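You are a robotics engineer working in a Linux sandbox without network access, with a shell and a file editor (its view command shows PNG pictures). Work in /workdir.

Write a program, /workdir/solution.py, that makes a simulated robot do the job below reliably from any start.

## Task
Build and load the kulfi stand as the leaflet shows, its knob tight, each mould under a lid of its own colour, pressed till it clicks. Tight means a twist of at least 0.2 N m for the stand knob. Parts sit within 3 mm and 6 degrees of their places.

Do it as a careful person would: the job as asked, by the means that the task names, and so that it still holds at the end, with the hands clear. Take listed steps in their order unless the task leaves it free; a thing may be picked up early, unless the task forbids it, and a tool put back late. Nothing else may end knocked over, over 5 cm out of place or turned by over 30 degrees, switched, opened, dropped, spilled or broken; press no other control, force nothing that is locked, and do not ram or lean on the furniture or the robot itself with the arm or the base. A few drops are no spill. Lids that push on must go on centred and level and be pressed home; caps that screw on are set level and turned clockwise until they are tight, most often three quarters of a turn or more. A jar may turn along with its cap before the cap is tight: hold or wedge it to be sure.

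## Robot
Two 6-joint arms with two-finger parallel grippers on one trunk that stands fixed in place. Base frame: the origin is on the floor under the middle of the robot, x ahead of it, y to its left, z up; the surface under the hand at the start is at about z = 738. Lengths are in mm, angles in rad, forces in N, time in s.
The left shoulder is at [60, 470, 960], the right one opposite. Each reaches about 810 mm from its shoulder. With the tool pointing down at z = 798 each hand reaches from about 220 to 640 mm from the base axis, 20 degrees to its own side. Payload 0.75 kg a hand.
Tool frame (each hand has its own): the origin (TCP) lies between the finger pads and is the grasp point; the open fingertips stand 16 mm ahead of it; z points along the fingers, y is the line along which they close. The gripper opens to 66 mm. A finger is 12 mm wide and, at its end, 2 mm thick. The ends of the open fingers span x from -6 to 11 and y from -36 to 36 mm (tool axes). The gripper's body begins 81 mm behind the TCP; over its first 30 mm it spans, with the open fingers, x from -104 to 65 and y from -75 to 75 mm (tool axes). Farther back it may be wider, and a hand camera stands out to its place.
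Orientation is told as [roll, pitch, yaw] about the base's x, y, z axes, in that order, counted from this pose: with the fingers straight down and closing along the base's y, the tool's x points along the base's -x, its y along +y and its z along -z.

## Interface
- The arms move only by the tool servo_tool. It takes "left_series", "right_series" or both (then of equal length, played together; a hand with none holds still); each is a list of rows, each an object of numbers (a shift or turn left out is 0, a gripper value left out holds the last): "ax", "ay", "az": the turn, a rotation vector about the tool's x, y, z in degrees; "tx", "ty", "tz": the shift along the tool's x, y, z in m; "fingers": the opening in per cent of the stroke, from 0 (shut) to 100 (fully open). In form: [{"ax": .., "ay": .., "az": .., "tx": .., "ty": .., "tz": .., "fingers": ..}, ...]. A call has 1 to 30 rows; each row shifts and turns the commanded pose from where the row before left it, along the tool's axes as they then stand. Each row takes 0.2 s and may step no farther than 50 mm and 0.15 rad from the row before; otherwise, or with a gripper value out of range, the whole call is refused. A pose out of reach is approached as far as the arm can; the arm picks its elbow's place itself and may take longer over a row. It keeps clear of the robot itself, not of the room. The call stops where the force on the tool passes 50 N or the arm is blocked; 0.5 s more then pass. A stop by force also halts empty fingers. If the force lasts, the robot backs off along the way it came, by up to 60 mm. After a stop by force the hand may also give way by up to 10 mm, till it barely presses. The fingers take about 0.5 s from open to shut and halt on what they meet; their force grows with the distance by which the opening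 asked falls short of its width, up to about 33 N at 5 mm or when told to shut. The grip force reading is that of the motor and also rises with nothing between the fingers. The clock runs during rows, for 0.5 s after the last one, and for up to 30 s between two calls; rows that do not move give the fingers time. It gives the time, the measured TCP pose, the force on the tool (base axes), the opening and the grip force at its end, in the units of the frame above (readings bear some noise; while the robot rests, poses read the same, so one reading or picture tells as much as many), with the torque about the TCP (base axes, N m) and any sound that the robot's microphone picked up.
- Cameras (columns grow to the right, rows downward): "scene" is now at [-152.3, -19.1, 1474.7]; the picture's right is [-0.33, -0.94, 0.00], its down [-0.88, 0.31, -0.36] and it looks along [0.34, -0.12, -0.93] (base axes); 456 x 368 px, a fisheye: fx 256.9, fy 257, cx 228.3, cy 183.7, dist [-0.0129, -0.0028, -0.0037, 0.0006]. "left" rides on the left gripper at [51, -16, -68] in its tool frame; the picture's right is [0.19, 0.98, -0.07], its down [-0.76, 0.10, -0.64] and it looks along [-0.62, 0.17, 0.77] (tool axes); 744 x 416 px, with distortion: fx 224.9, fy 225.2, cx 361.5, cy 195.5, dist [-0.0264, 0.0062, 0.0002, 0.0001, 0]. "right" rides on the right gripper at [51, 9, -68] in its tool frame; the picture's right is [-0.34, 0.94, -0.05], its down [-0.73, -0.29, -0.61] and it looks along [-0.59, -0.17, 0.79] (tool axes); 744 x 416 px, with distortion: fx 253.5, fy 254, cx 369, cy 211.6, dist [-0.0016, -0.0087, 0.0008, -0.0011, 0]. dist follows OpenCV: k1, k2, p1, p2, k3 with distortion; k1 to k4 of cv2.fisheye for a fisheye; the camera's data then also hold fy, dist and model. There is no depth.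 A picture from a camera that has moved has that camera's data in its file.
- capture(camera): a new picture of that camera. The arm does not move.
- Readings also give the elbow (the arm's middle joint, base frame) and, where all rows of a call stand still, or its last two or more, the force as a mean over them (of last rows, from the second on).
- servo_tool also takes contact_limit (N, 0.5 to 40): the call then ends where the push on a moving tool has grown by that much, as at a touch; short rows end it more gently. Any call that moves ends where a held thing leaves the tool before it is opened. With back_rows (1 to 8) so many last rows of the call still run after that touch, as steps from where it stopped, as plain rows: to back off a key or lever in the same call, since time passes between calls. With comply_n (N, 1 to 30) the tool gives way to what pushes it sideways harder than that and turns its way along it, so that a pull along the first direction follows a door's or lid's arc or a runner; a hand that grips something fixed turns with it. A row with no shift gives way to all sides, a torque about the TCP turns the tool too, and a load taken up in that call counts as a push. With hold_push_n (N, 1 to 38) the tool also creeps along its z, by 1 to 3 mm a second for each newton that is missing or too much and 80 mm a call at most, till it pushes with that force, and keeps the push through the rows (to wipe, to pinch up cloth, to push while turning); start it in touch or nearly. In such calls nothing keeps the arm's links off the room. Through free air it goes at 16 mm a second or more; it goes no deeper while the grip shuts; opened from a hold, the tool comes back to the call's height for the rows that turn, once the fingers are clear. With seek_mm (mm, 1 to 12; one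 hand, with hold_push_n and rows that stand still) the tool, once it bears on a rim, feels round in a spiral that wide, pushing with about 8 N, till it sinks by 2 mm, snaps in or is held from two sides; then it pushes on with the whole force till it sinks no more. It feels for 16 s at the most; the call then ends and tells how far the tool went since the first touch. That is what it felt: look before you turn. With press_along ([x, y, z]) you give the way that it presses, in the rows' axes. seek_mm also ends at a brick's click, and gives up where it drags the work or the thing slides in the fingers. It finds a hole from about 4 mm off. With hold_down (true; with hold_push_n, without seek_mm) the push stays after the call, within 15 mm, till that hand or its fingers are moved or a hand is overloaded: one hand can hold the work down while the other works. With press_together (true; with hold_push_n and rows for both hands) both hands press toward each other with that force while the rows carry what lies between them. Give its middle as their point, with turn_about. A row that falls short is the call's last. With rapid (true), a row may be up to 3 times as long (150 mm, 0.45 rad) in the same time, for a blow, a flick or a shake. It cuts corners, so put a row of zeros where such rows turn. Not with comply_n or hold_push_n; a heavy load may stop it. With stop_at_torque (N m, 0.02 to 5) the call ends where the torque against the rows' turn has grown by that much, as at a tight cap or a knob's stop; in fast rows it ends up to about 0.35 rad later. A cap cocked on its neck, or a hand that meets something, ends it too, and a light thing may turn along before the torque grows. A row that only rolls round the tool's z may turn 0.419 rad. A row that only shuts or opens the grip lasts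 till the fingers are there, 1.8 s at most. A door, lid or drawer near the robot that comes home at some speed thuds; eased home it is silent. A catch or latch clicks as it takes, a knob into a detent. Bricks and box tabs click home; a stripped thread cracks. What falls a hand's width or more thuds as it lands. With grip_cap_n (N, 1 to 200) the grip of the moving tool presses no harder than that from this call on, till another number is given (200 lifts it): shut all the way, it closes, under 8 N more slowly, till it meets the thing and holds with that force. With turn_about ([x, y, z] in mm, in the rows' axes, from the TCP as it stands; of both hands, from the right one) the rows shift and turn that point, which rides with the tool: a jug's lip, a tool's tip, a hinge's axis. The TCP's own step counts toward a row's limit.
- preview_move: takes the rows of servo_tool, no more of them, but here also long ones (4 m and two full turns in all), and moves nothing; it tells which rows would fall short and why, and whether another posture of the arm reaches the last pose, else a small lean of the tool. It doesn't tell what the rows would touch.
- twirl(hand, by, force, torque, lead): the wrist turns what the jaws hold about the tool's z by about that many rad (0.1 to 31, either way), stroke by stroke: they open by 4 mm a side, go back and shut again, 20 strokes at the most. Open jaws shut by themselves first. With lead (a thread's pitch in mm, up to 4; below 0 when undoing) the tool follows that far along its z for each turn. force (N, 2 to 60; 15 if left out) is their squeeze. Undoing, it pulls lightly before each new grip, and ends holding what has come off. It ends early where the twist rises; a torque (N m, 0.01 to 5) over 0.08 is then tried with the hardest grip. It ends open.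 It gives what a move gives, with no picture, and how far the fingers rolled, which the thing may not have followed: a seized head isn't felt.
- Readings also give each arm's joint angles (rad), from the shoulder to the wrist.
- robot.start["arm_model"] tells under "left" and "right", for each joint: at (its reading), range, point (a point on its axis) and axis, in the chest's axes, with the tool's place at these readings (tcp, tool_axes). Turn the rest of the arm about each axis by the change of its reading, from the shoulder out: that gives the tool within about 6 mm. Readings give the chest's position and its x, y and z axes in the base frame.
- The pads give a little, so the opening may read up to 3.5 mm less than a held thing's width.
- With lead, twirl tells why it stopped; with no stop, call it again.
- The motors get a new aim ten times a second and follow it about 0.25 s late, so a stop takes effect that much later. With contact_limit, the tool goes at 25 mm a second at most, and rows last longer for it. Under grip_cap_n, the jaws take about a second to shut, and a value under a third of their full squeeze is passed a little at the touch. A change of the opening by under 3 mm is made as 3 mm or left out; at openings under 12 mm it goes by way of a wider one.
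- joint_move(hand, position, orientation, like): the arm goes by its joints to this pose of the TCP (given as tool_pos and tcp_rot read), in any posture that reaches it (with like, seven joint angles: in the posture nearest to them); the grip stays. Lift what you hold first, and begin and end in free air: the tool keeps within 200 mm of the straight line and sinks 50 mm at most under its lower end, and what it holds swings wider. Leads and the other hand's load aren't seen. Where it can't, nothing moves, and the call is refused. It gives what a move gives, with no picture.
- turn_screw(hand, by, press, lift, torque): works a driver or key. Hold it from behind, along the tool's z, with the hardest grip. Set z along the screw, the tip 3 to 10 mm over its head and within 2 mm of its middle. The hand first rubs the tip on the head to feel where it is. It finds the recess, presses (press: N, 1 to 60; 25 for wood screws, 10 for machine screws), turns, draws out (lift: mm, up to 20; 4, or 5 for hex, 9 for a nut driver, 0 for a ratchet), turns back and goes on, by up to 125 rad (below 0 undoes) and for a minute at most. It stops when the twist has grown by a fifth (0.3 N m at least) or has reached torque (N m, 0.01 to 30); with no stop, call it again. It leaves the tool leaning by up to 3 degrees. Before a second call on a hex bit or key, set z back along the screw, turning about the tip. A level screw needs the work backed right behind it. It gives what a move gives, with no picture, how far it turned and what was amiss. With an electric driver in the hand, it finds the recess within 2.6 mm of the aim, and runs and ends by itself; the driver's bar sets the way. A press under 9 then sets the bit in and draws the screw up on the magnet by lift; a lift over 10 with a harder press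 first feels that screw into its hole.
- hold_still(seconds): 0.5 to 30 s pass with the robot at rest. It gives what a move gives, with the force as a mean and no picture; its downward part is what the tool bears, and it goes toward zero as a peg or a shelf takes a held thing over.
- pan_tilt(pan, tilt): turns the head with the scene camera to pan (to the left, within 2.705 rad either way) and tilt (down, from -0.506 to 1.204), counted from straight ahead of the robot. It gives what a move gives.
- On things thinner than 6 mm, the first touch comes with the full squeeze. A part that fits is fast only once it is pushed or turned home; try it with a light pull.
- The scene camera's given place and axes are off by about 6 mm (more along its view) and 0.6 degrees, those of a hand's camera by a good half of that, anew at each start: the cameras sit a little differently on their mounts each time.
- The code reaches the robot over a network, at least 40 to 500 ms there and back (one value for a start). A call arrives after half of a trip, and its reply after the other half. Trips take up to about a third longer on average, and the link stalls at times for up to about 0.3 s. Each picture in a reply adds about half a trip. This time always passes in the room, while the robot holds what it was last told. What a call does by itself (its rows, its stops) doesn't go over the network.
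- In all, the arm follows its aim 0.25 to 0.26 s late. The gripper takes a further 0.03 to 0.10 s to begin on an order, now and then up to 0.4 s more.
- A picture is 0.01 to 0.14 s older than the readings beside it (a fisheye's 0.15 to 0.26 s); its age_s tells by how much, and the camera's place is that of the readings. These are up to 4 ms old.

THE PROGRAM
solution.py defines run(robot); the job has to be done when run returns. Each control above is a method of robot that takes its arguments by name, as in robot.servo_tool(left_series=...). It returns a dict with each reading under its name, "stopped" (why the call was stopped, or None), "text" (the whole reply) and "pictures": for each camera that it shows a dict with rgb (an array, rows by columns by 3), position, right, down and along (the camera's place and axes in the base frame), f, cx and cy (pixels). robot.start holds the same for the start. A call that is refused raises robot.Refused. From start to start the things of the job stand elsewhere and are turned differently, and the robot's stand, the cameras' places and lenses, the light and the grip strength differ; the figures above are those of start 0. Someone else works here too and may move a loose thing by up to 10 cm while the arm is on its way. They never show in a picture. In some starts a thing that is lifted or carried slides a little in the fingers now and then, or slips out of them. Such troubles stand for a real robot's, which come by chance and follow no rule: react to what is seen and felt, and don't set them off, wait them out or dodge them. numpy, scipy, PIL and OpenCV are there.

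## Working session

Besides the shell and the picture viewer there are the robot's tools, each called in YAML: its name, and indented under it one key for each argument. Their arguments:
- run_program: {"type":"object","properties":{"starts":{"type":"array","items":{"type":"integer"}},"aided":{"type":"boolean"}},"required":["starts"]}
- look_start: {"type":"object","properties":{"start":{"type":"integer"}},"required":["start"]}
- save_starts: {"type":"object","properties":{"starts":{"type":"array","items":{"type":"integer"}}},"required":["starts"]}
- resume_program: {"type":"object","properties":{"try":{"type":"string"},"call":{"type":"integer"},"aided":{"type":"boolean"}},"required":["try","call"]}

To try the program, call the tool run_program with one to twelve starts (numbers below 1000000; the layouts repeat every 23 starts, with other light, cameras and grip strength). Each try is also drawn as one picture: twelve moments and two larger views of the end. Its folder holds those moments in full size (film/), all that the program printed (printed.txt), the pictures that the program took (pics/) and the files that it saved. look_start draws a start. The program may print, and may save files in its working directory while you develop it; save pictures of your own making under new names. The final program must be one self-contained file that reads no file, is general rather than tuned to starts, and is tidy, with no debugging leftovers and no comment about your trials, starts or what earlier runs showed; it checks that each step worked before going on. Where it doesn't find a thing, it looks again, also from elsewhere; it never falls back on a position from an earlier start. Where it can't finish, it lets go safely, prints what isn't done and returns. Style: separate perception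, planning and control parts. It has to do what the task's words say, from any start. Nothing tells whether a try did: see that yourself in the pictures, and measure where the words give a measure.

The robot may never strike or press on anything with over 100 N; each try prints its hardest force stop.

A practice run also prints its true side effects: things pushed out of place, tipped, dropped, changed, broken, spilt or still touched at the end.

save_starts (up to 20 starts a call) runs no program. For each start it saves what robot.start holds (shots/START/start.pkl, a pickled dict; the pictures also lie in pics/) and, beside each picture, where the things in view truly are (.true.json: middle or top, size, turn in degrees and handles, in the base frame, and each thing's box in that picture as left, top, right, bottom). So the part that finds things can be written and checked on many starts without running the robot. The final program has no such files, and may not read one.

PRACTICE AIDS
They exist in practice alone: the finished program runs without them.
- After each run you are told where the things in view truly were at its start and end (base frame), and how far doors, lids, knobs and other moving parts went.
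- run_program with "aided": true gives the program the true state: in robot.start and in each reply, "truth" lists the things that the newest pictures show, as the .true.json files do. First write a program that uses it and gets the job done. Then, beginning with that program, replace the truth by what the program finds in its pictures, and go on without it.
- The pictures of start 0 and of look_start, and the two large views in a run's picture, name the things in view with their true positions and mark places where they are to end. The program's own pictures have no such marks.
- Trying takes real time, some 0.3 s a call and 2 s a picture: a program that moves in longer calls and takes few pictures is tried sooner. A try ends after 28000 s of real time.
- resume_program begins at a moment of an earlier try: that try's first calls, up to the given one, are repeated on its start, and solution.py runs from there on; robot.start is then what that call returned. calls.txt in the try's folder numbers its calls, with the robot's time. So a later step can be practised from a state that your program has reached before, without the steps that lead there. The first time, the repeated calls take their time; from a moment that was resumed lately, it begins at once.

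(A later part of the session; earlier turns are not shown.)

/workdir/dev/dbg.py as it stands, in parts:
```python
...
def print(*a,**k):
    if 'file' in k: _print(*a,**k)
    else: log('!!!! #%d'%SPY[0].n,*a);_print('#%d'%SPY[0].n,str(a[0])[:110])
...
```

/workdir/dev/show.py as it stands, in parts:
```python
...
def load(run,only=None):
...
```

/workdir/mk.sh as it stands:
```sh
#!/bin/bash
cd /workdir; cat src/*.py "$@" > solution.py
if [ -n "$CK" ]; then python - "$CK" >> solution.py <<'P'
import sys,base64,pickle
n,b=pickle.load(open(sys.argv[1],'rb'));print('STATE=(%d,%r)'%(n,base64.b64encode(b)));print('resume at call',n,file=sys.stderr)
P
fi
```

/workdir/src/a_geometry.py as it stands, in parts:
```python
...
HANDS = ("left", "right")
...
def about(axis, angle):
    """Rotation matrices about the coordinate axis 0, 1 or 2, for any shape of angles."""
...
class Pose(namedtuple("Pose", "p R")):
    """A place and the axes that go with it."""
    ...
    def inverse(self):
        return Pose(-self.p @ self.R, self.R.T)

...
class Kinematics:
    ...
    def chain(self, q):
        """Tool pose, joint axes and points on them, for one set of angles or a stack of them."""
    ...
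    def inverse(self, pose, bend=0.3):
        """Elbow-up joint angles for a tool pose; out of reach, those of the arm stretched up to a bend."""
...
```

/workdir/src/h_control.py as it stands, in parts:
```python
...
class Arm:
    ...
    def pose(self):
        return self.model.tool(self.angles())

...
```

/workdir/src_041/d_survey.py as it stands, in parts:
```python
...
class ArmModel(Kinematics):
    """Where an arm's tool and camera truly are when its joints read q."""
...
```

run_program:
  starts: [199,200,201,204,205,206]

```text
start 199: the program ran to its end; ended at 1852 s after 834 calls; force stops 0; side effects: none; picture: runs/051_start199/film.png
truly, at the start (base frame, mm): kulfi stand base middle [485.0, 25.0, 777.0], turned -88.0 degrees; spacer tube middle [518.0, -145.0, 766.0], turned -25.0 degrees; mould holder disc middle [640.0, -249.0, 753.0], turned 11.0 degrees; pistachio kulfi mould middle [660.0, 392.0, 790.0], turned 35.0 degrees; mango kulfi mould middle [606.0, 312.0, 790.0], turned 166.0 degrees; rose kulfi mould middle [682.0, 253.0, 790.0], turned 137.0 degrees; pistachio kulfi mould middle [617.0, 243.0, 790.0], turned 43.0 degrees; mango kulfi mould middle [595.0, 382.0, 790.0], turned 135.0 degrees; rose kulfi mould middle [671.0, 323.0, 790.0], turned -8.0 degrees; stand knob middle [490.0, -189.0, 757.0], turned -1.0 degrees; green mould lid middle [439.0, 395.0, 752.0], turned 88.0 degrees; yellow mould lid middle [552.0, 240.0, 755.0], turned -108.0 degrees; pink mould lid middle [543.0, 309.0, 755.0], turned -159.0 degrees; green mould lid middle [529.0, 365.0, 755.0], turned -168.0 degrees; yellow mould lid middle [496.0, 230.0, 755.0], turned -167.0 degrees; pink mould lid middle [476.0, 289.0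, 755.0], turned -21.0 degrees
truly, at the end (base frame, mm): kulfi stand base middle [312.0, 10.0, 777.0], turned -78.0 degrees; mould holder disc middle [312.0, 10.0, 797.0], turned 47.0 degrees; rose kulfi mould middle [256.0, 24.0, 792.0], turned 56.0 degrees; pistachio kulfi mould middle [272.0, -33.0, 792.0], turned 12.0 degrees; mango kulfi mould middle [329.0, -45.0, 792.0], turned 55.0 degrees; rose kulfi mould middle [369.0, -2.0, 792.0], turned -52.0 degrees; stand knob middle [312.0, 10.0, 818.0], turned 151.0 degrees; green mould lid middle [272.0, -33.0, 841.0], turned 109.0 degrees; yellow mould lid middle [295.0, 66.0, 841.0], turned -143.0 degrees; pink mould lid middle [256.0, 24.0, 841.0], turned 156.0 degrees; green mould lid middle [352.0, 52.0, 841.0], turned 155.0 degrees; yellow mould lid middle [329.0, -45.0, 841.0], turned 163.0 degrees; pink mould lid middle [369.0, -2.0, 841.0], turned -59.0 degrees; mould board middle [580.0, 310.0, 755.0], turned -80.0 degrees
#164 Fitting the tube: check failed on purpose.
#228 Fitting the disc: check failed on purpose.
#401 Fitting the pink mould: check failed on purpose.
#602 Fitting the pink lid: check failed on purpose.
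#830 ALL DONE

start 200: the program ran to its end; ended at 1748 s after 815 calls; force stops 0; side effects: none; picture: runs/051_start200/film.png
truly, at the start (base frame, mm): kulfi stand base middle [442.0, 77.0, 786.0], turned 7.0 degrees; spacer tube middle [427.0, -92.0, 773.0], turned -128.0 degrees; mould holder disc middle [601.0, -317.0, 759.0], turned 135.0 degrees; pistachio kulfi mould middle [651.0, 407.0, 801.0], turned -35.0 degrees; mango kulfi mould middle [577.0, 325.0, 801.0], turned -119.0 degrees; rose kulfi mould middle [653.0, 246.0, 801.0], turned 157.0 degrees; pistachio kulfi mould middle [578.0, 245.0, 801.0], turned 80.0 degrees; mango kulfi mould middle [576.0, 406.0, 801.0], turned -160.0 degrees; rose kulfi mould middle [652.0, 326.0, 801.0], turned -41.0 degrees; stand knob middle [404.0, -177.0, 763.0], turned -168.0 degrees; green mould lid middle [431.0, 422.0, 761.0], turned -119.0 degrees; yellow mould lid middle [508.0, 253.0, 761.0], turned -71.0 degrees; pink mould lid middle [515.0, 329.0, 761.0], turned 79.0 degrees; green mould lid middle [509.0, 405.0, 761.0], turned 74.0 degrees; yellow mould lid middle [405.0, 247.0, 761.0], turned 179.0 degrees; pink mould lid middle [425.0, 311.0, 761.0], turned 38.0 degrees
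truly, at the end (base frame, mm): kulfi stand base middle [313.0, 20.0, 786.0], turned 6.0 degrees; mould holder disc middle [313.0, 21.0, 809.0], turned 172.0 degrees; mango kulfi mould middle [289.0, 82.0, 803.0], turned -166.0 degrees; rose kulfi mould middle [248.0, 30.0, 803.0], turned 143.0 degrees; pistachio kulfi mould middle [274.0, -32.0, 803.0], turned 43.0 degrees; mango kulfi mould middle [339.0, -41.0, 803.0], turned 135.0 degrees; rose kulfi mould middle [380.0, 12.0, 803.0], turned -76.0 degrees; stand knob middle [313.0, 20.0, 833.0], turned -160.0 degrees; green mould lid middle [274.0, -32.0, 859.0], turned -179.0 degrees; yellow mould lid middle [289.0, 82.0, 859.0], turned -107.0 degrees; pink mould lid middle [248.0, 30.0, 859.0], turned 27.0 degrees; green mould lid middle [354.0, 74.0, 859.0], turned 29.0 degrees; yellow mould lid middle [339.0, -41.0, 859.0], turned -164.0 degrees; pink mould lid middle [380.0, 12.0, 859.0], turned 10.0 degrees; mould board middle [548.0, 326.0, 761.0], turned -89.0 degrees; lid board middle [544.0, -215.0, 754.0], turned -100.0 degrees
#123 Fitting the tube: check failed on purpose.
#174 Fitting the disc: check failed on purpose.
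#215 Fitting the knob: the thread did not catch.
#391 Fitting the pink mould: check failed on purpose.
#586 Fitting the pink lid: check failed on purpose.
#811 ALL DONE

start 201: the program ran to its end; ended at 1879 s after 859 calls; force stops 0; side effects: none; picture: runs/051_start201/film.png
truly, at the start (base frame, mm): kulfi stand base middle [463.0, 102.0, 793.0], turned 170.0 degrees; spacer tube middle [510.0, -174.0, 781.0], turned -64.0 degrees; mould holder disc middle [650.0, -279.0, 767.0], turned 72.0 degrees; pistachio kulfi mould middle [685.0, 470.0, 808.0], turned 0.0 degrees; mango kulfi mould middle [617.0, 386.0, 808.0], turned -48.0 degrees; rose kulfi mould middle [696.0, 313.0, 808.0], turned 116.0 degrees; pistachio kulfi mould middle [622.0, 308.0, 808.0], turned 95.0 degrees; mango kulfi mould middle [611.0, 465.0, 808.0], turned -63.0 degrees; rose kulfi mould middle [690.0, 391.0, 808.0], turned 58.0 degrees; stand knob middle [472.0, -284.0, 771.0], turned -94.0 degrees; green mould lid middle [474.0, 455.0, 769.0], turned -131.0 degrees; yellow mould lid middle [548.0, 313.0, 769.0], turned 68.0 degrees; pink mould lid middle [549.0, 385.0, 769.0], turned -106.0 degrees; green mould lid middle [538.0, 470.0, 769.0], turned 71.0 degrees; yellow mould lid middle [475.0, 300.0, 769.0], turned 61.0 degrees; pink mould lid middle [470.0, 365.0, 769.0], turned 90.0 degrees
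truly, at the end (base frame, mm): kulfi stand base middle [318.0, 19.0, 793.0], turned 153.0 degrees; mould holder disc middle [318.0, 19.0, 816.0], turned 96.0 degrees; pistachio kulfi mould middle [371.0, 58.0, 811.0], turned -38.0 degrees; rose kulfi mould middle [259.0, 44.0, 811.0], turned 102.0 degrees; pistachio kulfi mould middle [266.0, -20.0, 811.0], turned 45.0 degrees; mango kulfi mould middle [326.0, -47.0, 811.0], turned -123.0 degrees; rose kulfi mould middle [378.0, -8.0, 811.0], turned 5.0 degrees; stand knob middle [318.0, 19.0, 839.0], turned 148.0 degrees; green mould lid middle [266.0, -20.0, 865.0], turned 171.0 degrees; yellow mould lid middle [311.0, 84.0, 865.0], turned 31.0 degrees; pink mould lid middle [259.0, 44.0, 865.0], turned -158.0 degrees; green mould lid middle [371.0, 58.0, 865.0], turned 11.0 degrees; yellow mould lid middle [326.0, -47.0, 865.0], turned 15.0 degrees; pink mould lid middle [378.0, -8.0, 865.0], turned 40.0 degrees; mould board middle [590.0, 385.0, 769.0], turned -86.0 degrees
#136 Fitting the tube: check failed on purpose.
#185 Fitting the disc: check failed on purpose.
#419 Fitting the pink mould: check failed on purpose.
#624 Fitting the pink lid: check failed on purpose.
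#855 ALL DONE

start 204: the program ran to its end; ended at 1647 s after 769 calls; force stops 0; side effects: none; picture: runs/051_start204/film.png
truly, at the start (base frame, mm): kulfi stand base middle [419.0, 74.0, 779.0], turned 103.0 degrees; spacer tube middle [579.0, -59.0, 767.0], turned 58.0 degrees; mould holder disc middle [630.0, -226.0, 753.0], turned 179.0 degrees; mango kulfi mould middle [529.0, 336.0, 794.0], turned -110.0 degrees; rose kulfi mould middle [593.0, 251.0, 794.0], turned 49.0 degrees; pistachio kulfi mould middle [610.0, 406.0, 794.0], turned -86.0 degrees; mango kulfi mould middle [537.0, 414.0, 794.0], turned -95.0 degrees; rose kulfi mould middle [601.0, 329.0, 794.0], turned 74.0 degrees; pistachio kulfi mould middle [520.0, 259.0, 794.0], turned -149.0 degrees; stand knob middle [384.0, -124.0, 748.0], turned 89.0 degrees; yellow mould lid middle [453.0, 265.0, 754.0], turned 171.0 degrees; pink mould lid middle [446.0, 351.0, 754.0], turned -139.0 degrees; green mould lid middle [349.0, 455.0, 751.0], turned -42.0 degrees; yellow mould lid middle [372.0, 286.0, 754.0], turned -63.0 degrees; pink mould lid middle [374.0, 382.0, 754.0], turned -130.0 degrees; green mould lid middle [459.0, 413.0, 754.0], turned -159.0 degrees
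truly, at the end (base frame, mm): kulfi stand base middle [310.0, 25.0, 779.0], turned 110.0 degrees; mould holder disc middle [310.0, 25.0, 801.0], turned -140.0 degrees; mango kulfi mould middle [361.0, 66.0, 796.0], turned -148.0 degrees; pistachio kulfi mould middle [250.0, 47.0, 796.0], turned -139.0 degrees; mango kulfi mould middle [262.0, -17.0, 796.0], turned -155.0 degrees; rose kulfi mould middle [322.0, -39.0, 796.0], turned 36.0 degrees; pistachio kulfi mould middle [372.0, 3.0, 796.0], turned -179.0 degrees; stand knob middle [310.0, 25.0, 824.0], turned 112.0 degrees; yellow mould lid middle [361.0, 66.0, 850.0], turned 150.0 degrees; pink mould lid middle [300.0, 89.0, 850.0], turned 176.0 degrees; green mould lid middle [372.0, 3.0, 850.0], turned 125.0 degrees; yellow mould lid middle [262.0, -17.0, 850.0], turned -99.0 degrees; pink mould lid middle [322.0, -39.0, 850.0], turned -101.0 degrees; green mould lid middle [250.0, 47.0, 850.0], turned 141.0 degrees; mould board middle [502.0, 340.0, 755.0], turned -96.0 degrees
#124 Fitting the tube: check failed on purpose.
#176 Fitting the disc: check failed on purpose.
#340 Fitting the green mould: check failed on purpose.
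#512 Fitting the green lid: the green lid is no longer where it was.
#557 Fitting the green lid: check failed on purpose.
#765 ALL DONE

start 205: the program ran to its end; ended at 1903 s after 784 calls; force stops 0; side effects: none; picture: runs/051_start205/film.png
truly, at the start (base frame, mm): kulfi stand base middle [571.0, 47.0, 776.0], turned -7.0 degrees; spacer tube middle [418.0, -142.0, 757.0], turned -158.0 degrees; mould holder disc middle [669.0, -220.0, 751.0], turned -19.0 degrees; mango kulfi mould middle [578.0, 317.0, 791.0], turned 7.0 degrees; pistachio kulfi mould middle [655.0, 383.0, 791.0], turned -130.0 degrees; rose kulfi mould middle [639.0, 235.0, 791.0], turned 74.0 degrees; mango kulfi mould middle [586.0, 391.0, 791.0], turned -109.0 degrees; pistachio kulfi mould middle [570.0, 243.0, 791.0], turned -51.0 degrees; rose kulfi mould middle [647.0, 309.0, 791.0], turned -112.0 degrees; stand knob middle [474.0, -230.0, 755.0], turned -113.0 degrees; yellow mould lid middle [492.0, 251.0, 753.0], turned 103.0 degrees; green mould lid middle [426.0, 446.0, 750.0], turned -19.0 degrees; pink mould lid middle [507.0, 313.0, 753.0], turned -47.0 degrees; yellow mould lid middle [409.0, 230.0, 752.0], turned -129.0 degrees; green mould lid middle [513.0, 395.0, 753.0], turned -15.0 degrees; pink mould lid middle [449.0, 333.0, 753.0], turned 101.0 degrees
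truly, at the end (base frame, mm): kulfi stand base middle [315.0, 26.0, 776.0], turned -13.0 degrees; mould holder disc middle [315.0, 26.0, 798.0], turned 21.0 degrees; pistachio kulfi mould middle [267.0, 65.0, 793.0], turned 179.0 degrees; rose kulfi mould middle [257.0, 5.0, 793.0], turned 61.0 degrees; mango kulfi mould middle [306.0, -35.0, 793.0], turned -139.0 degrees; pistachio kulfi mould middle [363.0, -13.0, 793.0], turned -87.0 degrees; rose kulfi mould middle [372.0, 49.0, 793.0], turned -148.0 degrees; stand knob middle [315.0, 26.0, 820.0], turned 8.0 degrees; yellow mould lid middle [325.0, 87.0, 845.0], turned 73.0 degrees; green mould lid middle [363.0, -13.0, 845.0], turned 147.0 degrees; pink mould lid middle [257.0, 5.0, 845.0], turned -99.0 degrees; yellow mould lid middle [306.0, -35.0, 845.0], turned -88.0 degrees; green mould lid middle [267.0, 65.0, 845.0], turned -53.0 degrees; pink mould lid middle [372.0, 49.0, 845.0], turned 63.0 degrees; mould board middle [552.0, 319.0, 753.0], turned -96.0 degrees
#131 Fitting the tube: check failed on purpose.
#206 Fitting the disc: check failed on purpose.
#364 Fitting the pink mould: check failed on purpose.
#552 Fitting the pink lid: check failed on purpose.
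#692 Fitting the green lid: the green lid is no longer where it was.
#780 ALL DONE

start 206: the program ran to its end; ended at 1938 s after 831 calls; force stops 0; side effects: none; picture: runs/051_start206/film.png
truly, at the start (base frame, mm): kulfi stand base middle [450.0, 72.0, 781.0], turned -84.0 degrees; spacer tube middle [451.0, -98.0, 770.0], turned -82.0 degrees; mould holder disc middle [589.0, -178.0, 756.0], turned 64.0 degrees; pistachio kulfi mould middle [583.0, 413.0, 795.0], turned -177.0 degrees; rose kulfi mould middle [619.0, 271.0, 795.0], turned 158.0 degrees; mango kulfi mould middle [535.0, 325.0, 795.0], turned -18.0 degrees; pistachio kulfi mould middle [553.0, 255.0, 795.0], turned 48.0 degrees; rose kulfi mould middle [601.0, 342.0, 795.0], turned -91.0 degrees; mango kulfi mould middle [517.0, 396.0, 795.0], turned -164.0 degrees; stand knob middle [418.0, -252.0, 760.0], turned -136.0 degrees; green mould lid middle [347.0, 462.0, 750.0], turned -50.0 degrees; pink mould lid middle [450.0, 302.0, 758.0], turned 104.0 degrees; yellow mould lid middle [478.0, 234.0, 758.0], turned -37.0 degrees; green mould lid middle [441.0, 388.0, 758.0], turned -29.0 degrees; pink mould lid middle [359.0, 321.0, 756.0], turned 59.0 degrees; yellow mould lid middle [369.0, 213.0, 750.0], turned 24.0 degrees
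truly, at the end (base frame, mm): kulfi stand base middle [315.0, 21.0, 781.0], turned -91.0 degrees; mould holder disc middle [315.0, 21.0, 802.0], turned 83.0 degrees; pistachio kulfi mould middle [308.0, -39.0, 797.0], turned 153.0 degrees; mango kulfi mould middle [260.0, -2.0, 797.0], turned -72.0 degrees; rose kulfi mould middle [364.0, -15.0, 797.0], turned -133.0 degrees; mango kulfi mould middle [371.0, 45.0, 797.0], turned 148.0 degrees; stand knob middle [315.0, 21.0, 824.0], turned 139.0 degrees; green mould lid middle [308.0, -39.0, 848.0], turned -20.0 degrees; pink mould lid middle [267.0, 58.0, 848.0], turned 79.0 degrees; yellow mould lid middle [260.0, -2.0, 848.0], turned -75.0 degrees; green mould lid middle [322.0, 82.0, 848.0], turned -75.0 degrees; pink mould lid middle [364.0, -15.0, 848.0], turned -170.0 degrees; yellow mould lid middle [371.0, 45.0, 848.0], turned 9.0 degrees; mould board middle [510.0, 320.0, 758.0], turned -76.0 degrees
#125 Fitting the tube: check failed on purpose.
#181 Fitting the disc: check failed on purpose.
#357 Fitting the yellow mould: check failed on purpose.
#412 Fitting the green mould: stopped in row 7 (left hand): the held thing left the tool; the commanded pose is now
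#581 Fitting the yellow lid: check failed on purpose.
#750 Fitting the pink lid: the pink lid is no longer where it was.
#827 ALL DONE
```

```bash
cd /workdir; ./mk.sh; cp -r src src_051; cat src/e_leaflet.py; awk '/===== 3/,/===== 4/' runs/051_start200/out.txt | grep -v "settle\|regrip\|stroke\|push" | cut -c1-130 | sed -n 5,40p
```

```text
# ----------------------------------------------------------------------------------------------
# Perception: the leaflet
# ----------------------------------------------------------------------------------------------

LEAFLETS = (715.0, 0.4)     # x of their foot, and how far they lean back for each mm of height


def leaflet_dots(view, table):
    """The coloured spots on the leaflets as (colour, place), in mm to the right and up the page."""
    right, up = np.meshgrid(np.arange(-450.0, 450), np.arange(300.0))
    page = [LEAFLETS[0] + 20, 0, table] + right[..., None] * [0, -1, 0] + up[..., None] * unit(UP + [LEAFLETS[1], 0, 0])
    image = sample(view.rgb * view.clear[..., None], view.project(page))
    dots = []
    for colour, paint in paints(image / bright_shade(image[20:130])).items():
        mask = cv2.morphologyEx((paint > 0.6).astype(np.uint8), cv2.MORPH_OPEN, np.ones((3, 3)))
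        _, _, stats, middles = cv2.connectedComponentsWithStats(mask)
        dots += [(colour, np.append(middle, 0)) for middle, (_, _, width, height, _) in zip(middles, stats)
                 if 7 < min(width, height) and max(width, height) < 24]
    return dots


def read_leaflet(view, table):
    """The colours in the order of loading: clockwise in the plan view, from its upper left. None if unclear."""
    dots = leaflet_dots(view, table)
    places = np.array([place for _, place in dots])
    rings = []
    for one, other in itertools.combinations(places, 2):
        middle, radius = (one + other) / 2, length(one - other) / 2
        if 14 < radius < 30:
            corners = middle + radius * heading(wrap(bearing(one - other), 60 * DEG) + (120 - 60 * np.arange(6)) * DEG)
            distances = length(corners[:, None] - places) / radius
            rings.append((distances.min(axis=1).max(), [dots[k][0] for k in distances.argmin(axis=1)]))
    error, order = min(rings, default=(1, []))
    return tuple(order) if error < 0.3 and sorted(order) == sorted(2 * COLOURS) else None


  fit recognise knob [193] sup 0.68 seen 1.00 p [ 409.6 -175.3  748.6] d [0.2 0.4 0. ] ax [0. 0.]
  fit recognise knob [187, 190, 193] sup 0.76 seen 1.00 p [ 409.5 -175.5  748.5] d [-0.1 -0.2 -0. ] ax [0.1 0.1]
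  take r 5 calls #198 [ 409.5 -175.5  748.5] gap 28.4 M -0.06 Fz 4 lean 0 T None
  fit find_hold knob [202] sup 0.68 seen 0.66 p [323.9  25.6 851.6] d [ 0.4 -0.1  0.3] ax [0.1 0.2]
  fit recognise stand [202] sup 0.88 seen 0.41 p [323.8  26.4 740.2] d [-0.1  0.2  0. ] ax [0.  0.1]
   peck #204 [324.9  23.4 830.1] gap 28.4 M -0.04 Fz 5
   peck #209 [323.5  26.  826.8] gap 28.4 M -0.01 Fz 4
  enter r 7 calls #209 [323.5  26.  826.8] gap 28.4 M -0.01 Fz 4 to [323.8  26.4 830.4]
  lower r 1 calls #210 [323.6  26.3 826.5] gap 28.4 M 0.04 Fz 4 to [323.5  26.  824.7]
   pull #215 [325.3  28.9 838.7] gap 28.4 M 0.01 Fz -1
  start_thread r 5 calls #215 [325.3  28.9 838.7] gap 28.4 M 0.01 Fz -1
!!!! #215 Fitting the knob: the thread did not catch.
  fit find_hold knob [219] sup 0.72 seen 0.66 p [ 291.1 -198.6  772.8] d [-0.2 -0.1  0.1] ax [-0.2 -0.2]
  fit recognise stand [229, 232] sup 0.92 seen 0.78 p [323.4  25.7 740.5] d [-0.5  1.3  0.3] ax [-0.  -0.1]
  fit recognise stand [229, 232] sup 0.34 seen 0.70 p [356.2 -32.5 740.5] d [-0.1  1.1  0.3] ax [-0.   0.1]
  fit recognise stand [229, 232] sup 0.38 seen 0.57 p [256.7  26.1 740.1] d [ 0.4 -0.3 -0.2] ax [ 0.  -0.1]
  fit recognise knob [237, 240] sup 0.88 seen 1.00 p [ 291.5 -198.3  739.5] d [ 1.5  1.7 -1.2] ax [-0.  0.]
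  fit recognise knob [237, 240] sup 0.38 seen 0.32 p [ 203.5 -172.8  740.3] d [ 1.  -0.3 -0.4] ax [ 0. -0.]
  fit recognise knob [237, 240] sup 0.23 seen 0.79 p [ 398.  -146.9  749.6] d [0.5 0.6 8.9] ax [-0. -0.]
  fit recognise knob [243] sup 0.79 seen 1.00 p [ 291.8 -197.9  739.5] d [0.3 0.3 0. ] ax [-0.   0.1]
  fit recognise knob [237, 240, 243] sup 0.84 seen 1.00 p [ 291.6 -198.1  739.7] d [0.5 0.5 0.2] ax [-0.   0.1]
  take r 7 calls #250 [ 291.6 -198.1  739.7] gap 28.4 M 0.09 Fz 10 lean 0 T None
  fit find_hold knob [254] sup 0.72 seen 0.66 p [323.7  25.3 851.7] d [-0.4  0.2  0.2] ax [-0.3  0.3]
  fit recognise stand [254] sup 0.86 seen 0.41 p [323.4  25.9 740.5] d [0.  0.2 0. ] ax [0.  0.1]
   peck #257 [324.8  22.6 830.3] gap 28.4 M 0.03 Fz 6
   peck #263 [323.2  25.4 827.1] gap 28.4 M -0.02 Fz 4
  enter r 9 calls #263 [323.2  25.4 827.1] gap 28.4 M -0.02 Fz 4 to [323.4  25.9 830.7]
  lower r 1 calls #264 [323.2  25.5 826.9] gap 28.4 M 0.04 Fz 4 to [323.2  25.4 825. ]
   pull #269 [322.1  24.3 825.9] gap 28.4 M 0.01 Fz -10
   peck #270 [322.3  24.4 826.1] gap 28.4 M 0.02 Fz 9
  start_thread r 6 calls #270 [322.3  24.4 826.1] gap 28.4 M 0.02 Fz 9
   #342 servo_tool: stopped in row 4 (right hand): the torque grew by the amount asked; the commanded pose is now the measured one
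  tighten r 8 calls #350 [320.5  23.1 818.1] gap 28.4 M 0.45 Fz 6
  screw r 80 calls #350 [320.5  23.1 818.1] gap 28.4 M 0.45 Fz 6
  done None None
  fit recognise stand [360, 363] sup 0.82 seen 0.65 p [317.5  23.  740.2] d [-0.9 -0.4 -0.3] ax [-0.1 -0.1]
```

View /workdir/runs/051_start206/film.png

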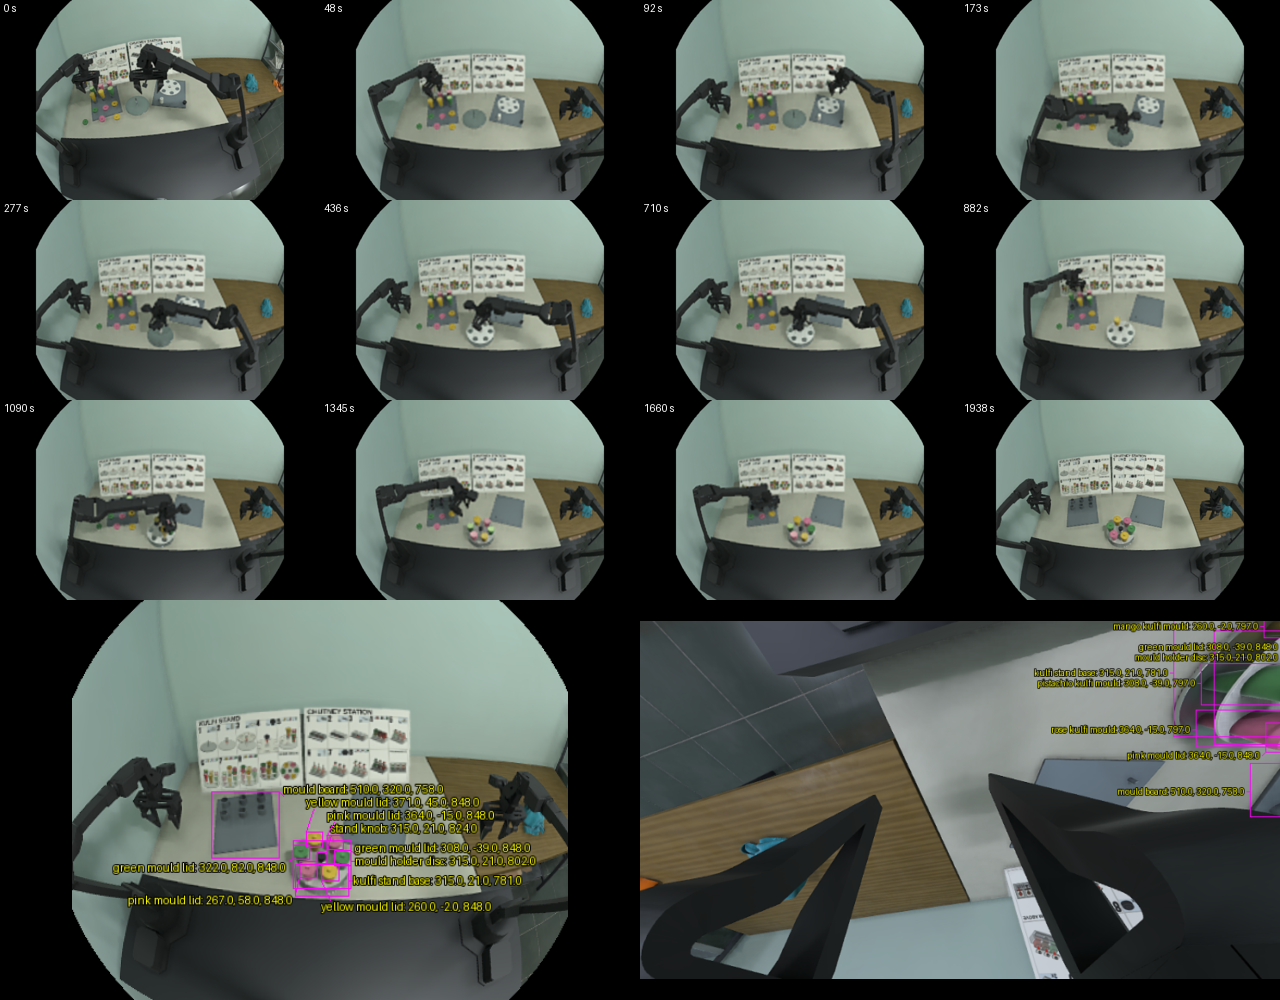

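```bash
cd /workdir && grep -oh "heard: .*" runs/0[345]*/out.txt | cut -c1-60 | sort | uniq -c | sort -rn | head; sed -n 1,58p src/a_geometry.py; sed -n 76,200p src/d_survey.py
```

```text
    209 heard: snap
     20 heard: thud
      6 heard: snap / hardest press of base, trunk or arm so far: 36
      1 heard: thud / stopped in row 9 (left hand): the held thing l
"""Builds and loads the kulfi stand.

Lengths are in mm and angles in rad. Part measures are given for a disc of 162 mm and are
multiplied by the scale that is found at run time.
"""
import itertools
from collections import Counter, namedtuple
from contextlib import suppress
from functools import cache, lru_cache

import cv2
import numpy as np
from scipy.spatial.transform import Rotation

# ----------------------------------------------------------------------------------------------
# Geometry and arm kinematics
# ----------------------------------------------------------------------------------------------

UP = np.array([0.0, 0.0, 1.0])
TOOL_DOWN = np.diag([-1.0, 1.0, -1.0])
DEG = np.pi / 180
HANDS = ("left", "right")


def turn(vector):
    """Rotation matrix of a rotation vector (or a stack of them)."""
    return Rotation.from_rotvec(vector).as_matrix()


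def turn_vector(matrix):
    return Rotation.from_matrix(matrix).as_rotvec()


def about(axis, angle):
    """Rotation matrices about the coordinate axis 0, 1 or 2, for any shape of angles."""
    cos, sin = np.cos(angle), np.sin(angle)
    i, j = (axis + 1) % 3, (axis + 2) % 3
    matrix = np.zeros(np.shape(angle) + (3, 3))
    matrix[..., axis, axis] = 1
    matrix[..., i, i] = matrix[..., j, j] = cos
    matrix[..., j, i], matrix[..., i, j] = sin, -sin
    return matrix


def heading(angle):
    """Level unit vectors for angles counted from the base's x axis."""
    return np.stack([np.cos(angle), np.sin(angle), np.zeros(np.shape(angle))], -1)


def bearing(vector):
    return np.arctan2(vector[1], vector[0])


def wrap(angle, period=2 * np.pi):
    return (angle + period / 2) % period - period / 2


def length(vector):
        best = sum(match_scores(view, edges, origin, 1, shifts, blur=3) for view in views).argmax()
        self.mount_shift = -fit(views, edges, origin.moved(shifts[best]), 1, floor=4, reaches=(8, 5, 3, 2)).pose.p


class HeadModel:
    """Where the scene camera truly is."""

    DOUBTS = np.repeat([7.0, 0.01], 3)

    def __init__(self):
        self.errors = np.zeros(len(self.DOUBTS))

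    def camera(self, given):
        return Pose(given.p + self.errors[:3], turn(self.errors[3:]) @ given.R)

    def view(self, picture):
        view = View(picture)
        view.model, view.state = self, view.pose
        view.pose = self.camera(view.state)
        return view


Sighting = namedtuple("Sighting", "view part points normals pixels")


def in_view(view, part, farthest=480.0):
    local = view.pose.local(part.at(part.kind.focus))
    return length(local) < farthest and local[2] > 0 and np.all(abs(view.pixels(local) / view.centre - 1) < 1.1)


def align(view, parts):
    """Shifts and turns a view's pose till the parts in it match best as a group."""
    shifts = level_grid(75, 3.5)
    turned = [Pose(view.pose.p, about(2, yaw) @ view.pose.R) for yaw in np.array([-5, -2.5, 0, 2.5, 5]) * DEG]
    matches = []
    for view.pose in turned:
        scores = sum(match_scores(view, part.edges, part.pose, part.scale, shifts, blur=2.5, hidden=0.2)
                     * {"disc": 5, "base": 2}.get(part.kind.name, 1) for part in parts)
        matches.append(Match(scores.max(), view.pose.moved(-shifts[scores.argmax()])))
    view.pose = best_first(matches)[0].pose


def sight(view, parts, radius):
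    """The edges of those parts that show clearly within a radius of where they should be."""
    for part in parts:
        step = view.pixel_size(part.pose.p)
        guess = search([view], part.edges, part.pose.R, part.scale, part.pose.p + level_grid(radius, step))[0].pose
        found = fit([view], part.edges, guess, part.scale, (8, 8, 8), 0.1 if part.kind is LID else 0.03,
                    0.1 * (part.kind is DISC), part.kind.focus, reaches=(3 + 4 / max(step, 1), 4, 3, 2))
        if found.support > 0.6 and found.seen > 0.5:
            model = outline(view, part.edges, found.pose, part.scale)
            pixels = view.project(found.pose.at(model.points))
            offsets, good = nearest_edges(view, model, pixels, 1.5, 1.5)
            yield Sighting(view, part, model.points[good] / part.scale, model.normals[good],
                           (pixels + model.normals * offsets[:, None])[good])


def camera_slopes(view):
    """Shift and turn of a view's camera by each error of its model."""
    model, errors = view.model, view.model.errors
    columns = []
    for model.errors in errors + 1e-6 * np.eye(len(errors)):
        pose = model.camera(view.state)
        columns.append(np.concatenate([pose.p - view.pose.p, turn_vector(pose.R @ view.pose.R.T)]) / 1e-6)
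    model.errors = errors
    return np.transpose(columns)


def adjust(sightings, models, parts, rounds=4):
    """Bundle adjustment of the models' errors, the parts' poses and their common scale."""
    sizes = [len(model.errors) for model in models] + [7] * len(parts)
    index = dict(zip(models + parts, np.split(np.arange(sum(sizes)), np.cumsum(sizes)[:-1])))
    heights = [index[part][2] for part in parts]
    together = (np.eye(len(parts)) - 1 / len(parts)) / 4.0**2
    for spread in np.geomspace(20, 0.7, rounds):
        doubts = [model.DOUBTS for model in models] + [
            [30, 30, 30, *[part.kind.wobble] * 2, 0.1 if part.kind is DISC else 1e-6, part.kind.size_doubt]
            for part in parts]
        values = [model.errors for model in models] + [
            [0, 0, 0, *np.cross(UP, part.pose.R[:, 2]), 0] for part in parts]
        weights = 1 / np.concatenate(doubts + [[0.03]]) ** 2
        system, pull = np.diag(weights), -weights * np.concatenate(values + [[0]])
        system[np.ix_(heights, heights)] += together
        pull[heights] -= together @ [part.pose.p[2] for part in parts]
        for view, group in itertools.groupby(sightings, key=lambda sighting: sighting.view):
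            view.pose = view.model.camera(view.state)
            by_errors = camera_slopes(view)
            for _, part, local, normals, pixels in group:
                points = part.pose.at(local * part.scale)
                offsets = np.sum((pixels - view.project(points)) * normals, axis=1)
                by_part = edge_slopes(view, points, normals, part.at(part.kind.focus))
                by_camera = -edge_slopes(view, points, normals, view.pose.p)[:, :6] @ by_errors
                slopes = np.hstack([by_camera, by_part, by_part[:, 6:]])
                weighted = slopes.T / (1 + (offsets / spread) ** 2) / (2.0 if view.fisheye else 1.0) ** 2
                columns = np.concatenate([index[view.model], index[part], [-1]])
                system[np.ix_(columns, columns)] += weighted @ slopes
                pull[columns] += weighted @ offsets
        step = np.linalg.solve(system, pull)
        for model in models:
            model.errors = model.errors + step[index[model]]
        for part in parts:
            focus = part.at(part.kind.focus) + step[index[part][:3]]
            axes = turn(step[index[part][3:6]]) @ part.pose.R
            part.scale *= 1 + step[-1]
            part.pose = Pose(focus - axes[:, 2] * part.kind.focus * part.scale, axes)


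def calibrate(scene, views, parts):
    """Refines parts and models from the survey's pictures; returns the sightings that it rests on."""
    models = list(dict.fromkeys(view.model for view in [scene] + views))
    overview = list(sight(scene, parts, 0))
    for rough in (True, False, False):
        sightings = list(overview)
        for view in views:
            view.pose = view.model.camera(view.state)
            shown = [part for part in parts if in_view(view, part)]
            if rough and shown:
                align(view, shown)
            sightings += sight(view, shown, 12 if rough else 6)
            if rough:
                adjust(sightings, models, parts)
        adjust(sightings, models, parts)
    return sightings
```

```bash
cd /workdir && grep -m1 "hardest press" runs/0[345]*/out.txt | cut -c1-200; f=$(grep -l "hardest press" runs/0[45]*/out.txt | tail -1); grep -m1 -B8 -A3 "hardest press" $f | cut -c1-200
```

```text
runs/036_start140/out.txt:   #759 servo_tool: the left upper arm leant on something, up to 36 N / hardest press of base, trunk or arm so far: 36 N
```

```bash
cd /workdir && grep -m1 -B14 -A10 "hardest press" runs/036_start140/out.txt | cut -c1-170; grep -l "leant on" runs/0*/out.txt; grep -c . runs/036_start140/printed.txt
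```

```text
  fit recognise green mould [752, 755] sup 0.35 seen 0.93 p [421.1 354.5 765.8] d [-1.4 -3.  17.9] ax [ 55.7 -11.4]
  fit recognise green mould [752, 755] sup 0.30 seen 0.58 p [499.6 280.5 743.8] d [ 2.1 -9.5 -4.1] ax [-36.5  44.1]
   #756 servo_tool: the left upper arm leant on something, up to 27 N
   #757 joint_move: the left upper arm leant on something, up to 21 N
  fit recognise green mould [758] sup 0.54 seen 1.00 p [394.6 342.8 720.1] d [  9.6   0.3 -17.8] ax [ 1.6 -0. ]
  fit recognise green mould [758] sup 0.26 seen 1.00 p [199.  566.6 737.9] d [-3.5 -0.9  0. ] ax [1.6 0.2]
  fit recognise green mould [758] sup 0.12 seen 0.66 p [469.8 388.9 734.3] d [-10.2   3.9  -3.6] ax [1.2 0.1]
  fit recognise green mould [758] sup 0.53 seen 1.00 p [386.  345.5 725.6] d [ -1.5   3.  -12.3] ax [ 4.6 -1.8]
  fit recognise green mould [758] sup 0.34 seen 1.00 p [194.8 565.5 739.5] d [-7.7 -2.   1.5] ax [4.9 0.8]
  fit recognise green mould [758] sup 0.12 seen 0.66 p [476.  390.3 734.4] d [-6.5  2.8 -3.5] ax [-1.9 -0.8]
  fit recognise green mould [758] sup 0.50 seen 1.00 p [416.2 345.  758.4] d [-8.8  0.  10.5] ax [56.7 -6.2]
  fit recognise green mould [758] sup 0.50 seen 1.00 p [417.2 343.4 757.6] d [-7.8  5.9  9.7] ax [56.9 -5.1]
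  fit recognise green mould [758] sup 0.47 seen 1.00 p [422.3 358.3 759.4] d [-5.2 -4.2 11.5] ax [ 55.3 -15. ]
  fit recognise green mould [758] sup 0.50 seen 1.00 p [420.6 356.2 755.8] d [-4.4  1.2  7.9] ax [ 55.4 -13.6]
   #759 servo_tool: the left upper arm leant on something, up to 36 N / hardest press of base, trunk or arm so far: 36 N
   #760 joint_move: hardest press of base, trunk or arm so far: 36 N
   #762 servo_tool: hardest press of base, trunk or arm so far: 36 N
   #763 joint_move: hardest press of base, trunk or arm so far: 36 N
  fit recognise green mould [761, 764] sup 0.33 seen 0.15 p [337.  -59.1 735.7] d [-0.5  0.9 -2.3] ax [1.2 0.1]
  fit recognise green mould [761, 764] sup 0.19 seen 0.60 p [385.    3.2 741.6] d [-2.5  3.2  3.7] ax [1.2 0.1]
  fit recognise green mould [761, 764] sup 0.15 seen 0.61 p [409.6 -30.6 737.6] d [-2.9  1.9 -0.3] ax [1.3 0.2]
  fit recognise green mould [761, 764] sup 0.22 seen 0.18 p [333.2 -44.2 737.9] d [-6.8 15.8 -0. ] ax [ 3.7 -9.2]
  fit recognise green mould [761, 764] sup 0.27 seen 0.60 p [389.   39.3 742.6] d [-1.  39.3  4.6] ax [  0.2 -19.6]
  fit recognise green mould [761, 764] sup 0.04 seen 0.24 p [317.7 -78.2 737.1] d [ 0.2  1.8 -0.8] ax [0.  0.3]
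  fit recognise green mould [761, 764] sup 0.00 seen 0.22 p [370.  -82.5 747.9] d [0. 0. 0.] ax [-52.  -23.1]
runs/036_start140/out.txt
5
```

```bash
cd /workdir/dev && cat > t41.py <<'E'
from show import *
rows=[]
for run in sorted(sum((glob.glob('/workdir/runs/%s_*/views.pkl'%a) for a in sys.argv[1:]),[])):
    R,M=pickle.load(open(run,'rb'));models={}
    for h,d in M.items():
        m=ArmModel.__new__(ArmModel);m.__dict__.update(d);m.given_mount=Pose(*m.given_mount);models[h]=m
    for r in R:
        m=models[r['hand']];p=r['pic'];pose=Pose(np.array(p['position'],float),np.column_stack([p[k] for k in('right','down','along')]))
        q=m.inverse(pose@m.given_mount.inverse());T,ax,pt=m.chain(q)
        corner=m.shoulder+about(2,q[0])@about(1,q[1])@[0,0,m.upper[2]]
        rows.append((r['hand'],run.split('/')[3],r['n'],q.round(2),corner.round(0),pt[2].round(0),T.p.round(0)))
for h in HANDS:
    rr=[r for r in rows if r[0]==h]
    print(h,'by q2');[print(*r[1:]) for r in sorted(rr,key=lambda r:r[3][1])[:12:2]]
    print(h,'by |y|');[print(*r[1:]) for r in sorted(rr,key=lambda r:-abs(r[4][1]))[:12:2]]
print([r for r in rows if r[1]=='036_start140' and r[2]==758])
print(m.limits)
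E
python t41.py "03*" "04*" "05*"
```

```text
left by q2
041_start168 701 [-0.25 -0.95  2.19  0.07  1.7  -0.45] [-175.  531. 1136.] [-142.  522. 1184.] [ 174.  456. 1084.]
050_start198 873 [-0.48 -0.91  2.21  0.08  1.69 -0.85] [-150.  578. 1145.] [-117.  562. 1192.] [ 173.  430. 1076.]
041_start168 549 [-0.67 -0.82  2.15  0.15  1.7  -1.12] [-112.  606. 1165.] [ -81.  581. 1208.] [ 185.  411. 1083.]
050_start198 754 [-0.7  -0.75  2.15  0.11  1.67 -1.32] [ -97.  601. 1179.] [ -64.  573. 1220.] [ 188.  392. 1073.]
041_start168 698 [-0.3  -0.66  2.09  0.05  1.52 -0.32] [-116.  524. 1196.] [ -72.  510. 1233.] [ 252.  420. 1082.]
041_start168 397 [-0.79 -0.64  2.07  0.17  1.67 -1.5 ] [ -67.  597. 1200.] [ -34.  564. 1236.] [ 206.  371. 1083.]
left by |y|
041_start168 549 [-0.67 -0.82  2.15  0.15  1.7  -1.12] [-112.  606. 1165.] [ -81.  581. 1208.] [ 185.  411. 1083.]
041_start168 397 [-0.79 -0.64  2.07  0.17  1.67 -1.5 ] [ -67.  597. 1200.] [ -34.  564. 1236.] [ 206.  371. 1083.]
050_start198 412 [-0.61 -0.83  2.19  0.1   1.68 -1.1 ] [-123.  596. 1162.] [ -90.  574. 1206.] [ 180.  411. 1073.]
036_start140 476 [-0.74 -0.59  2.08  0.23  1.72 -1.43] [ -63.  583. 1209.] [ -27.  549. 1242.] [ 214.  390. 1071.]
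036_start140 664 [-0.75 -0.59  2.09  0.23  1.72 -1.43] [ -62.  583. 1209.] [ -26.  550. 1243.] [ 213.  390. 1071.]
050_start198 873 [-0.48 -0.91  2.21  0.08  1.69 -0.85] [-150.  578. 1145.] [-117.  562. 1192.] [ 173.  430. 1076.]
right by q2
045_start169 985 [ 0.45 -0.54  2.47 -0.08  1.06  0.34] [ -77. -537. 1218.] [ -31. -515. 1248.] [ 254. -392.  944.]
050_start198 233 [ 0.31 -0.54  2.5  -0.    0.99 -0.07] [ -86. -516. 1218.] [ -38. -501. 1248.] [ 263. -406.  938.]
050_start198 657 [ 0.41 -0.54  2.5  -0.05  0.99  0.19] [ -81. -531. 1218.] [ -34. -511. 1248.] [ 258. -394.  938.]
030_start103 890 [ 0.33 -0.53  2.52  0.02  0.98 -0.04] [ -84. -519. 1219.] [ -35. -502. 1249.] [ 257. -400.  931.]
030_start103 1091 [ 0.32 -0.53  2.52  0.02  0.98 -0.04] [ -83. -518. 1219.] [ -35. -502. 1249.] [ 257. -400.  930.]
041_start168 426 [ 0.31 -0.53  2.46  0.04  1.05 -0.11] [ -86. -516. 1218.] [ -37. -501. 1249.] [ 261. -400.  948.]
right by |y|
045_start169 241 [ 1.1  -0.34  2.46 -0.32  0.97  1.39] [  15. -560. 1243.] [  40. -509. 1263.] [ 208. -290.  914.]
045_start169 219 [ 1.1  -0.34  2.46 -0.32  0.97  1.38] [  15. -559. 1243.] [  41. -509. 1263.] [ 208. -290.  914.]
036_start122 194 [ 1.16 -0.31  2.41 -0.28  1.    1.47] [  23. -553. 1246.] [  46. -501. 1264.] [ 197. -275.  917.]
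036_start122 317 [ 1.16 -0.31  2.42 -0.28  1.    1.48] [  23. -553. 1246.] [  46. -502. 1264.] [ 197. -276.  916.]
050_start198 486 [ 0.64 -0.47  2.45 -0.16  1.02  0.86] [ -49. -551. 1228.] [  -6. -519. 1255.] [ 253. -360.  938.]
036_start140 508 [ 0.71 -0.42  2.43 -0.18  1.02  1.11] [ -33. -550. 1234.] [   9. -514. 1258.] [ 252. -344.  935.]
[('left', '036_start140', 758, array([-0.74, -0.59,  2.08,  0.23,  1.72, -1.43]), array([ -63.,  583., 1209.]), array([ -26.,  550., 1242.]), array([ 214.,  390., 1071.]))]
[[-3.05  3.05]
 [-1.82  1.22]
 [ 0.03  3.11]
 [-3.05  3.05]
 [-1.83  2.2 ]
 [-3.05  3.05]]
```

```bash
cd /workdir/dev && cat t11.py | head -60; cat common.py
```

```text
from common import *
import json
for s in map(int,sys.argv[1:]):
    st=pickle.load(open(f'/workdir/shots/{s}/start.pkl','rb'))
    T=[t for t in json.load(open(glob.glob(f'/workdir/shots/{s}/pics/*scene.true.json')[0]))['things'] if 'board' not in t['name']]
    L,R=ArmModel(st,'left'),ArmModel(st,'right');P=true_parts(T);g=lambda k:next(p for p in P if p.kind is k);base=g(BASE);z=base.pose.p[2];S=Stand(base)
    oth=lambda *q:[p for p in P if p not in q]
    lean=lambda G:'--' if G is None else '%d'%round(np.arcsin(-G.R[2,0])/DEG)
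    pl=stand_place(L,R,S,oth(base),14);way=pl.p-base.pose.p;m=min((L,R),key=lambda m:length(m.shoulder-base.pose.p))
    out=[s,'u%.2f'%base.scale,pl.p[:2],lean(plan_grasp(m,Room(z,oth(base)),base,[pl],pull=unit(way)))];S.pose=pl
    def do(seat,m):
        G=plan_grasp(m,Room(z,oth(seat.part)),seat.part,[seat.rest()],seat.fitting.steepest);o=lean(G)
        if G is None: o+='(%s)'%lean(plan_grasp(m,Room(z,oth(seat.part)),seat.part,spare_places(seat.part,oth(seat.part),z)[:1]))
        else:
            c=Room(z,oth(seat.part)).clearance(G.at(hand_points(m,opening(seat.part))))
            if c<5: o+='c%.0f'%c
            w=G.at(hand_points(m,66))[:,1].max()
            if w>565: o+='w%.0f'%w
            if not route(m,Room(z+CUPS,P),hand_points(m,66),Pose(np.array([400,np.sign(m.shoulder[1])*250,950.]),TOOL_DOWN),G.moved(-50*G.R[:,2])): o+='NOWAY'
        seat.part.pose=seat.rest();S.parts.append(seat.part);return o
    out+=['|']+[do(Seat(g(k),base),R) for k in (TUBE,DISC,KNOB)]
    near=lambda k,c:min((p for p in oth(*S.parts) if p.kind is k and p.colour==c),key=lambda p:length(p.pose.p-L.shoulder))
    first=[lean(plan_grasp(L,Room(z,oth(p)),p,[Seat(p,g(DISC),loading_holes(g(DISC),L)[0]).rest()])) for p in (near(MOULD,c) for c in COLOURS)]
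    out+=['|',*first,'|']+[do(Seat(near(MOULD,c),g(DISC),h),L) for c,h in zip(COLOURS*2,loading_holes(g(DISC),L))]
    out+=['|']+[do(Seat(near(LID,m.colour),m),L) for m in S.parts[4:10]]
    print(*out,flush=True)
import pickle,sys,glob,time
exec(''.join(open(f).read() for f in sorted(glob.glob('/workdir/src/*.py'))))
exec(open('/workdir/dev/e6.py').read().split('def run')[0])
np.set_printoptions(suppress=True,linewidth=220,precision=2)
def dots(im,view,shape,pose,u,col,k=1,r=10):
    for p in view.project(pose.at(outline(view,shape,pose,u).points)): cv2.circle(im,tuple((((p+.5)*k-.5)*16).clip(-1e5,1e5).astype(int).tolist()),r,col,-1,cv2.LINE_AA,4)
def save(ims,cols,name='a',sc=1):
    h=max(i.shape[0] for i in ims);w=max(i.shape[1] for i in ims);M=np.zeros((-(-len(ims)//cols)*h,cols*w,3),np.uint8)
    for k,i in enumerate(ims): r,c=divmod(k,cols);M[r*h:r*h+i.shape[0],c*w:c*w+i.shape[1]]=i
    cv2.imwrite(f'/workdir/v/{name}.png',cv2.resize(M,None,fx=sc,fy=sc,interpolation=cv2.INTER_AREA)[...,::-1])
def surveys(only=None):
    for s in only or (3,4,6,8,9,12,14,15,17,19,21,23):
        st,T,log=pickle.load(open(f'/workdir/runs/011_start{s}/log.pkl','rb'));yield s,st,true_parts(T),log
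def surveyed(only=None):
    C=pickle.load(open('/workdir/dev/surv.pkl','rb'))
    for s,st,P,log in surveys(only):
        head,M,parts,X=C[s];parts=[Part(globals()[k.upper()],*a) for k,*a in parts]
        for p in P: p.pose=X.inverse()@p.pose
        yield s,head.view(log[0][1]),[M[c].view(p,66) for c,p,r in log[1:]],M,parts,P
import io
class Un(pickle.Unpickler):
    def persistent_load(s,k): return None if k=='robot' else globals()[k]
def ck(run,name): return Un(io.BytesIO(pickle.load(open(glob.glob(f'/workdir/runs/{run}*/ck_{name}.pkl')[0],'rb'))[1])).load()
```

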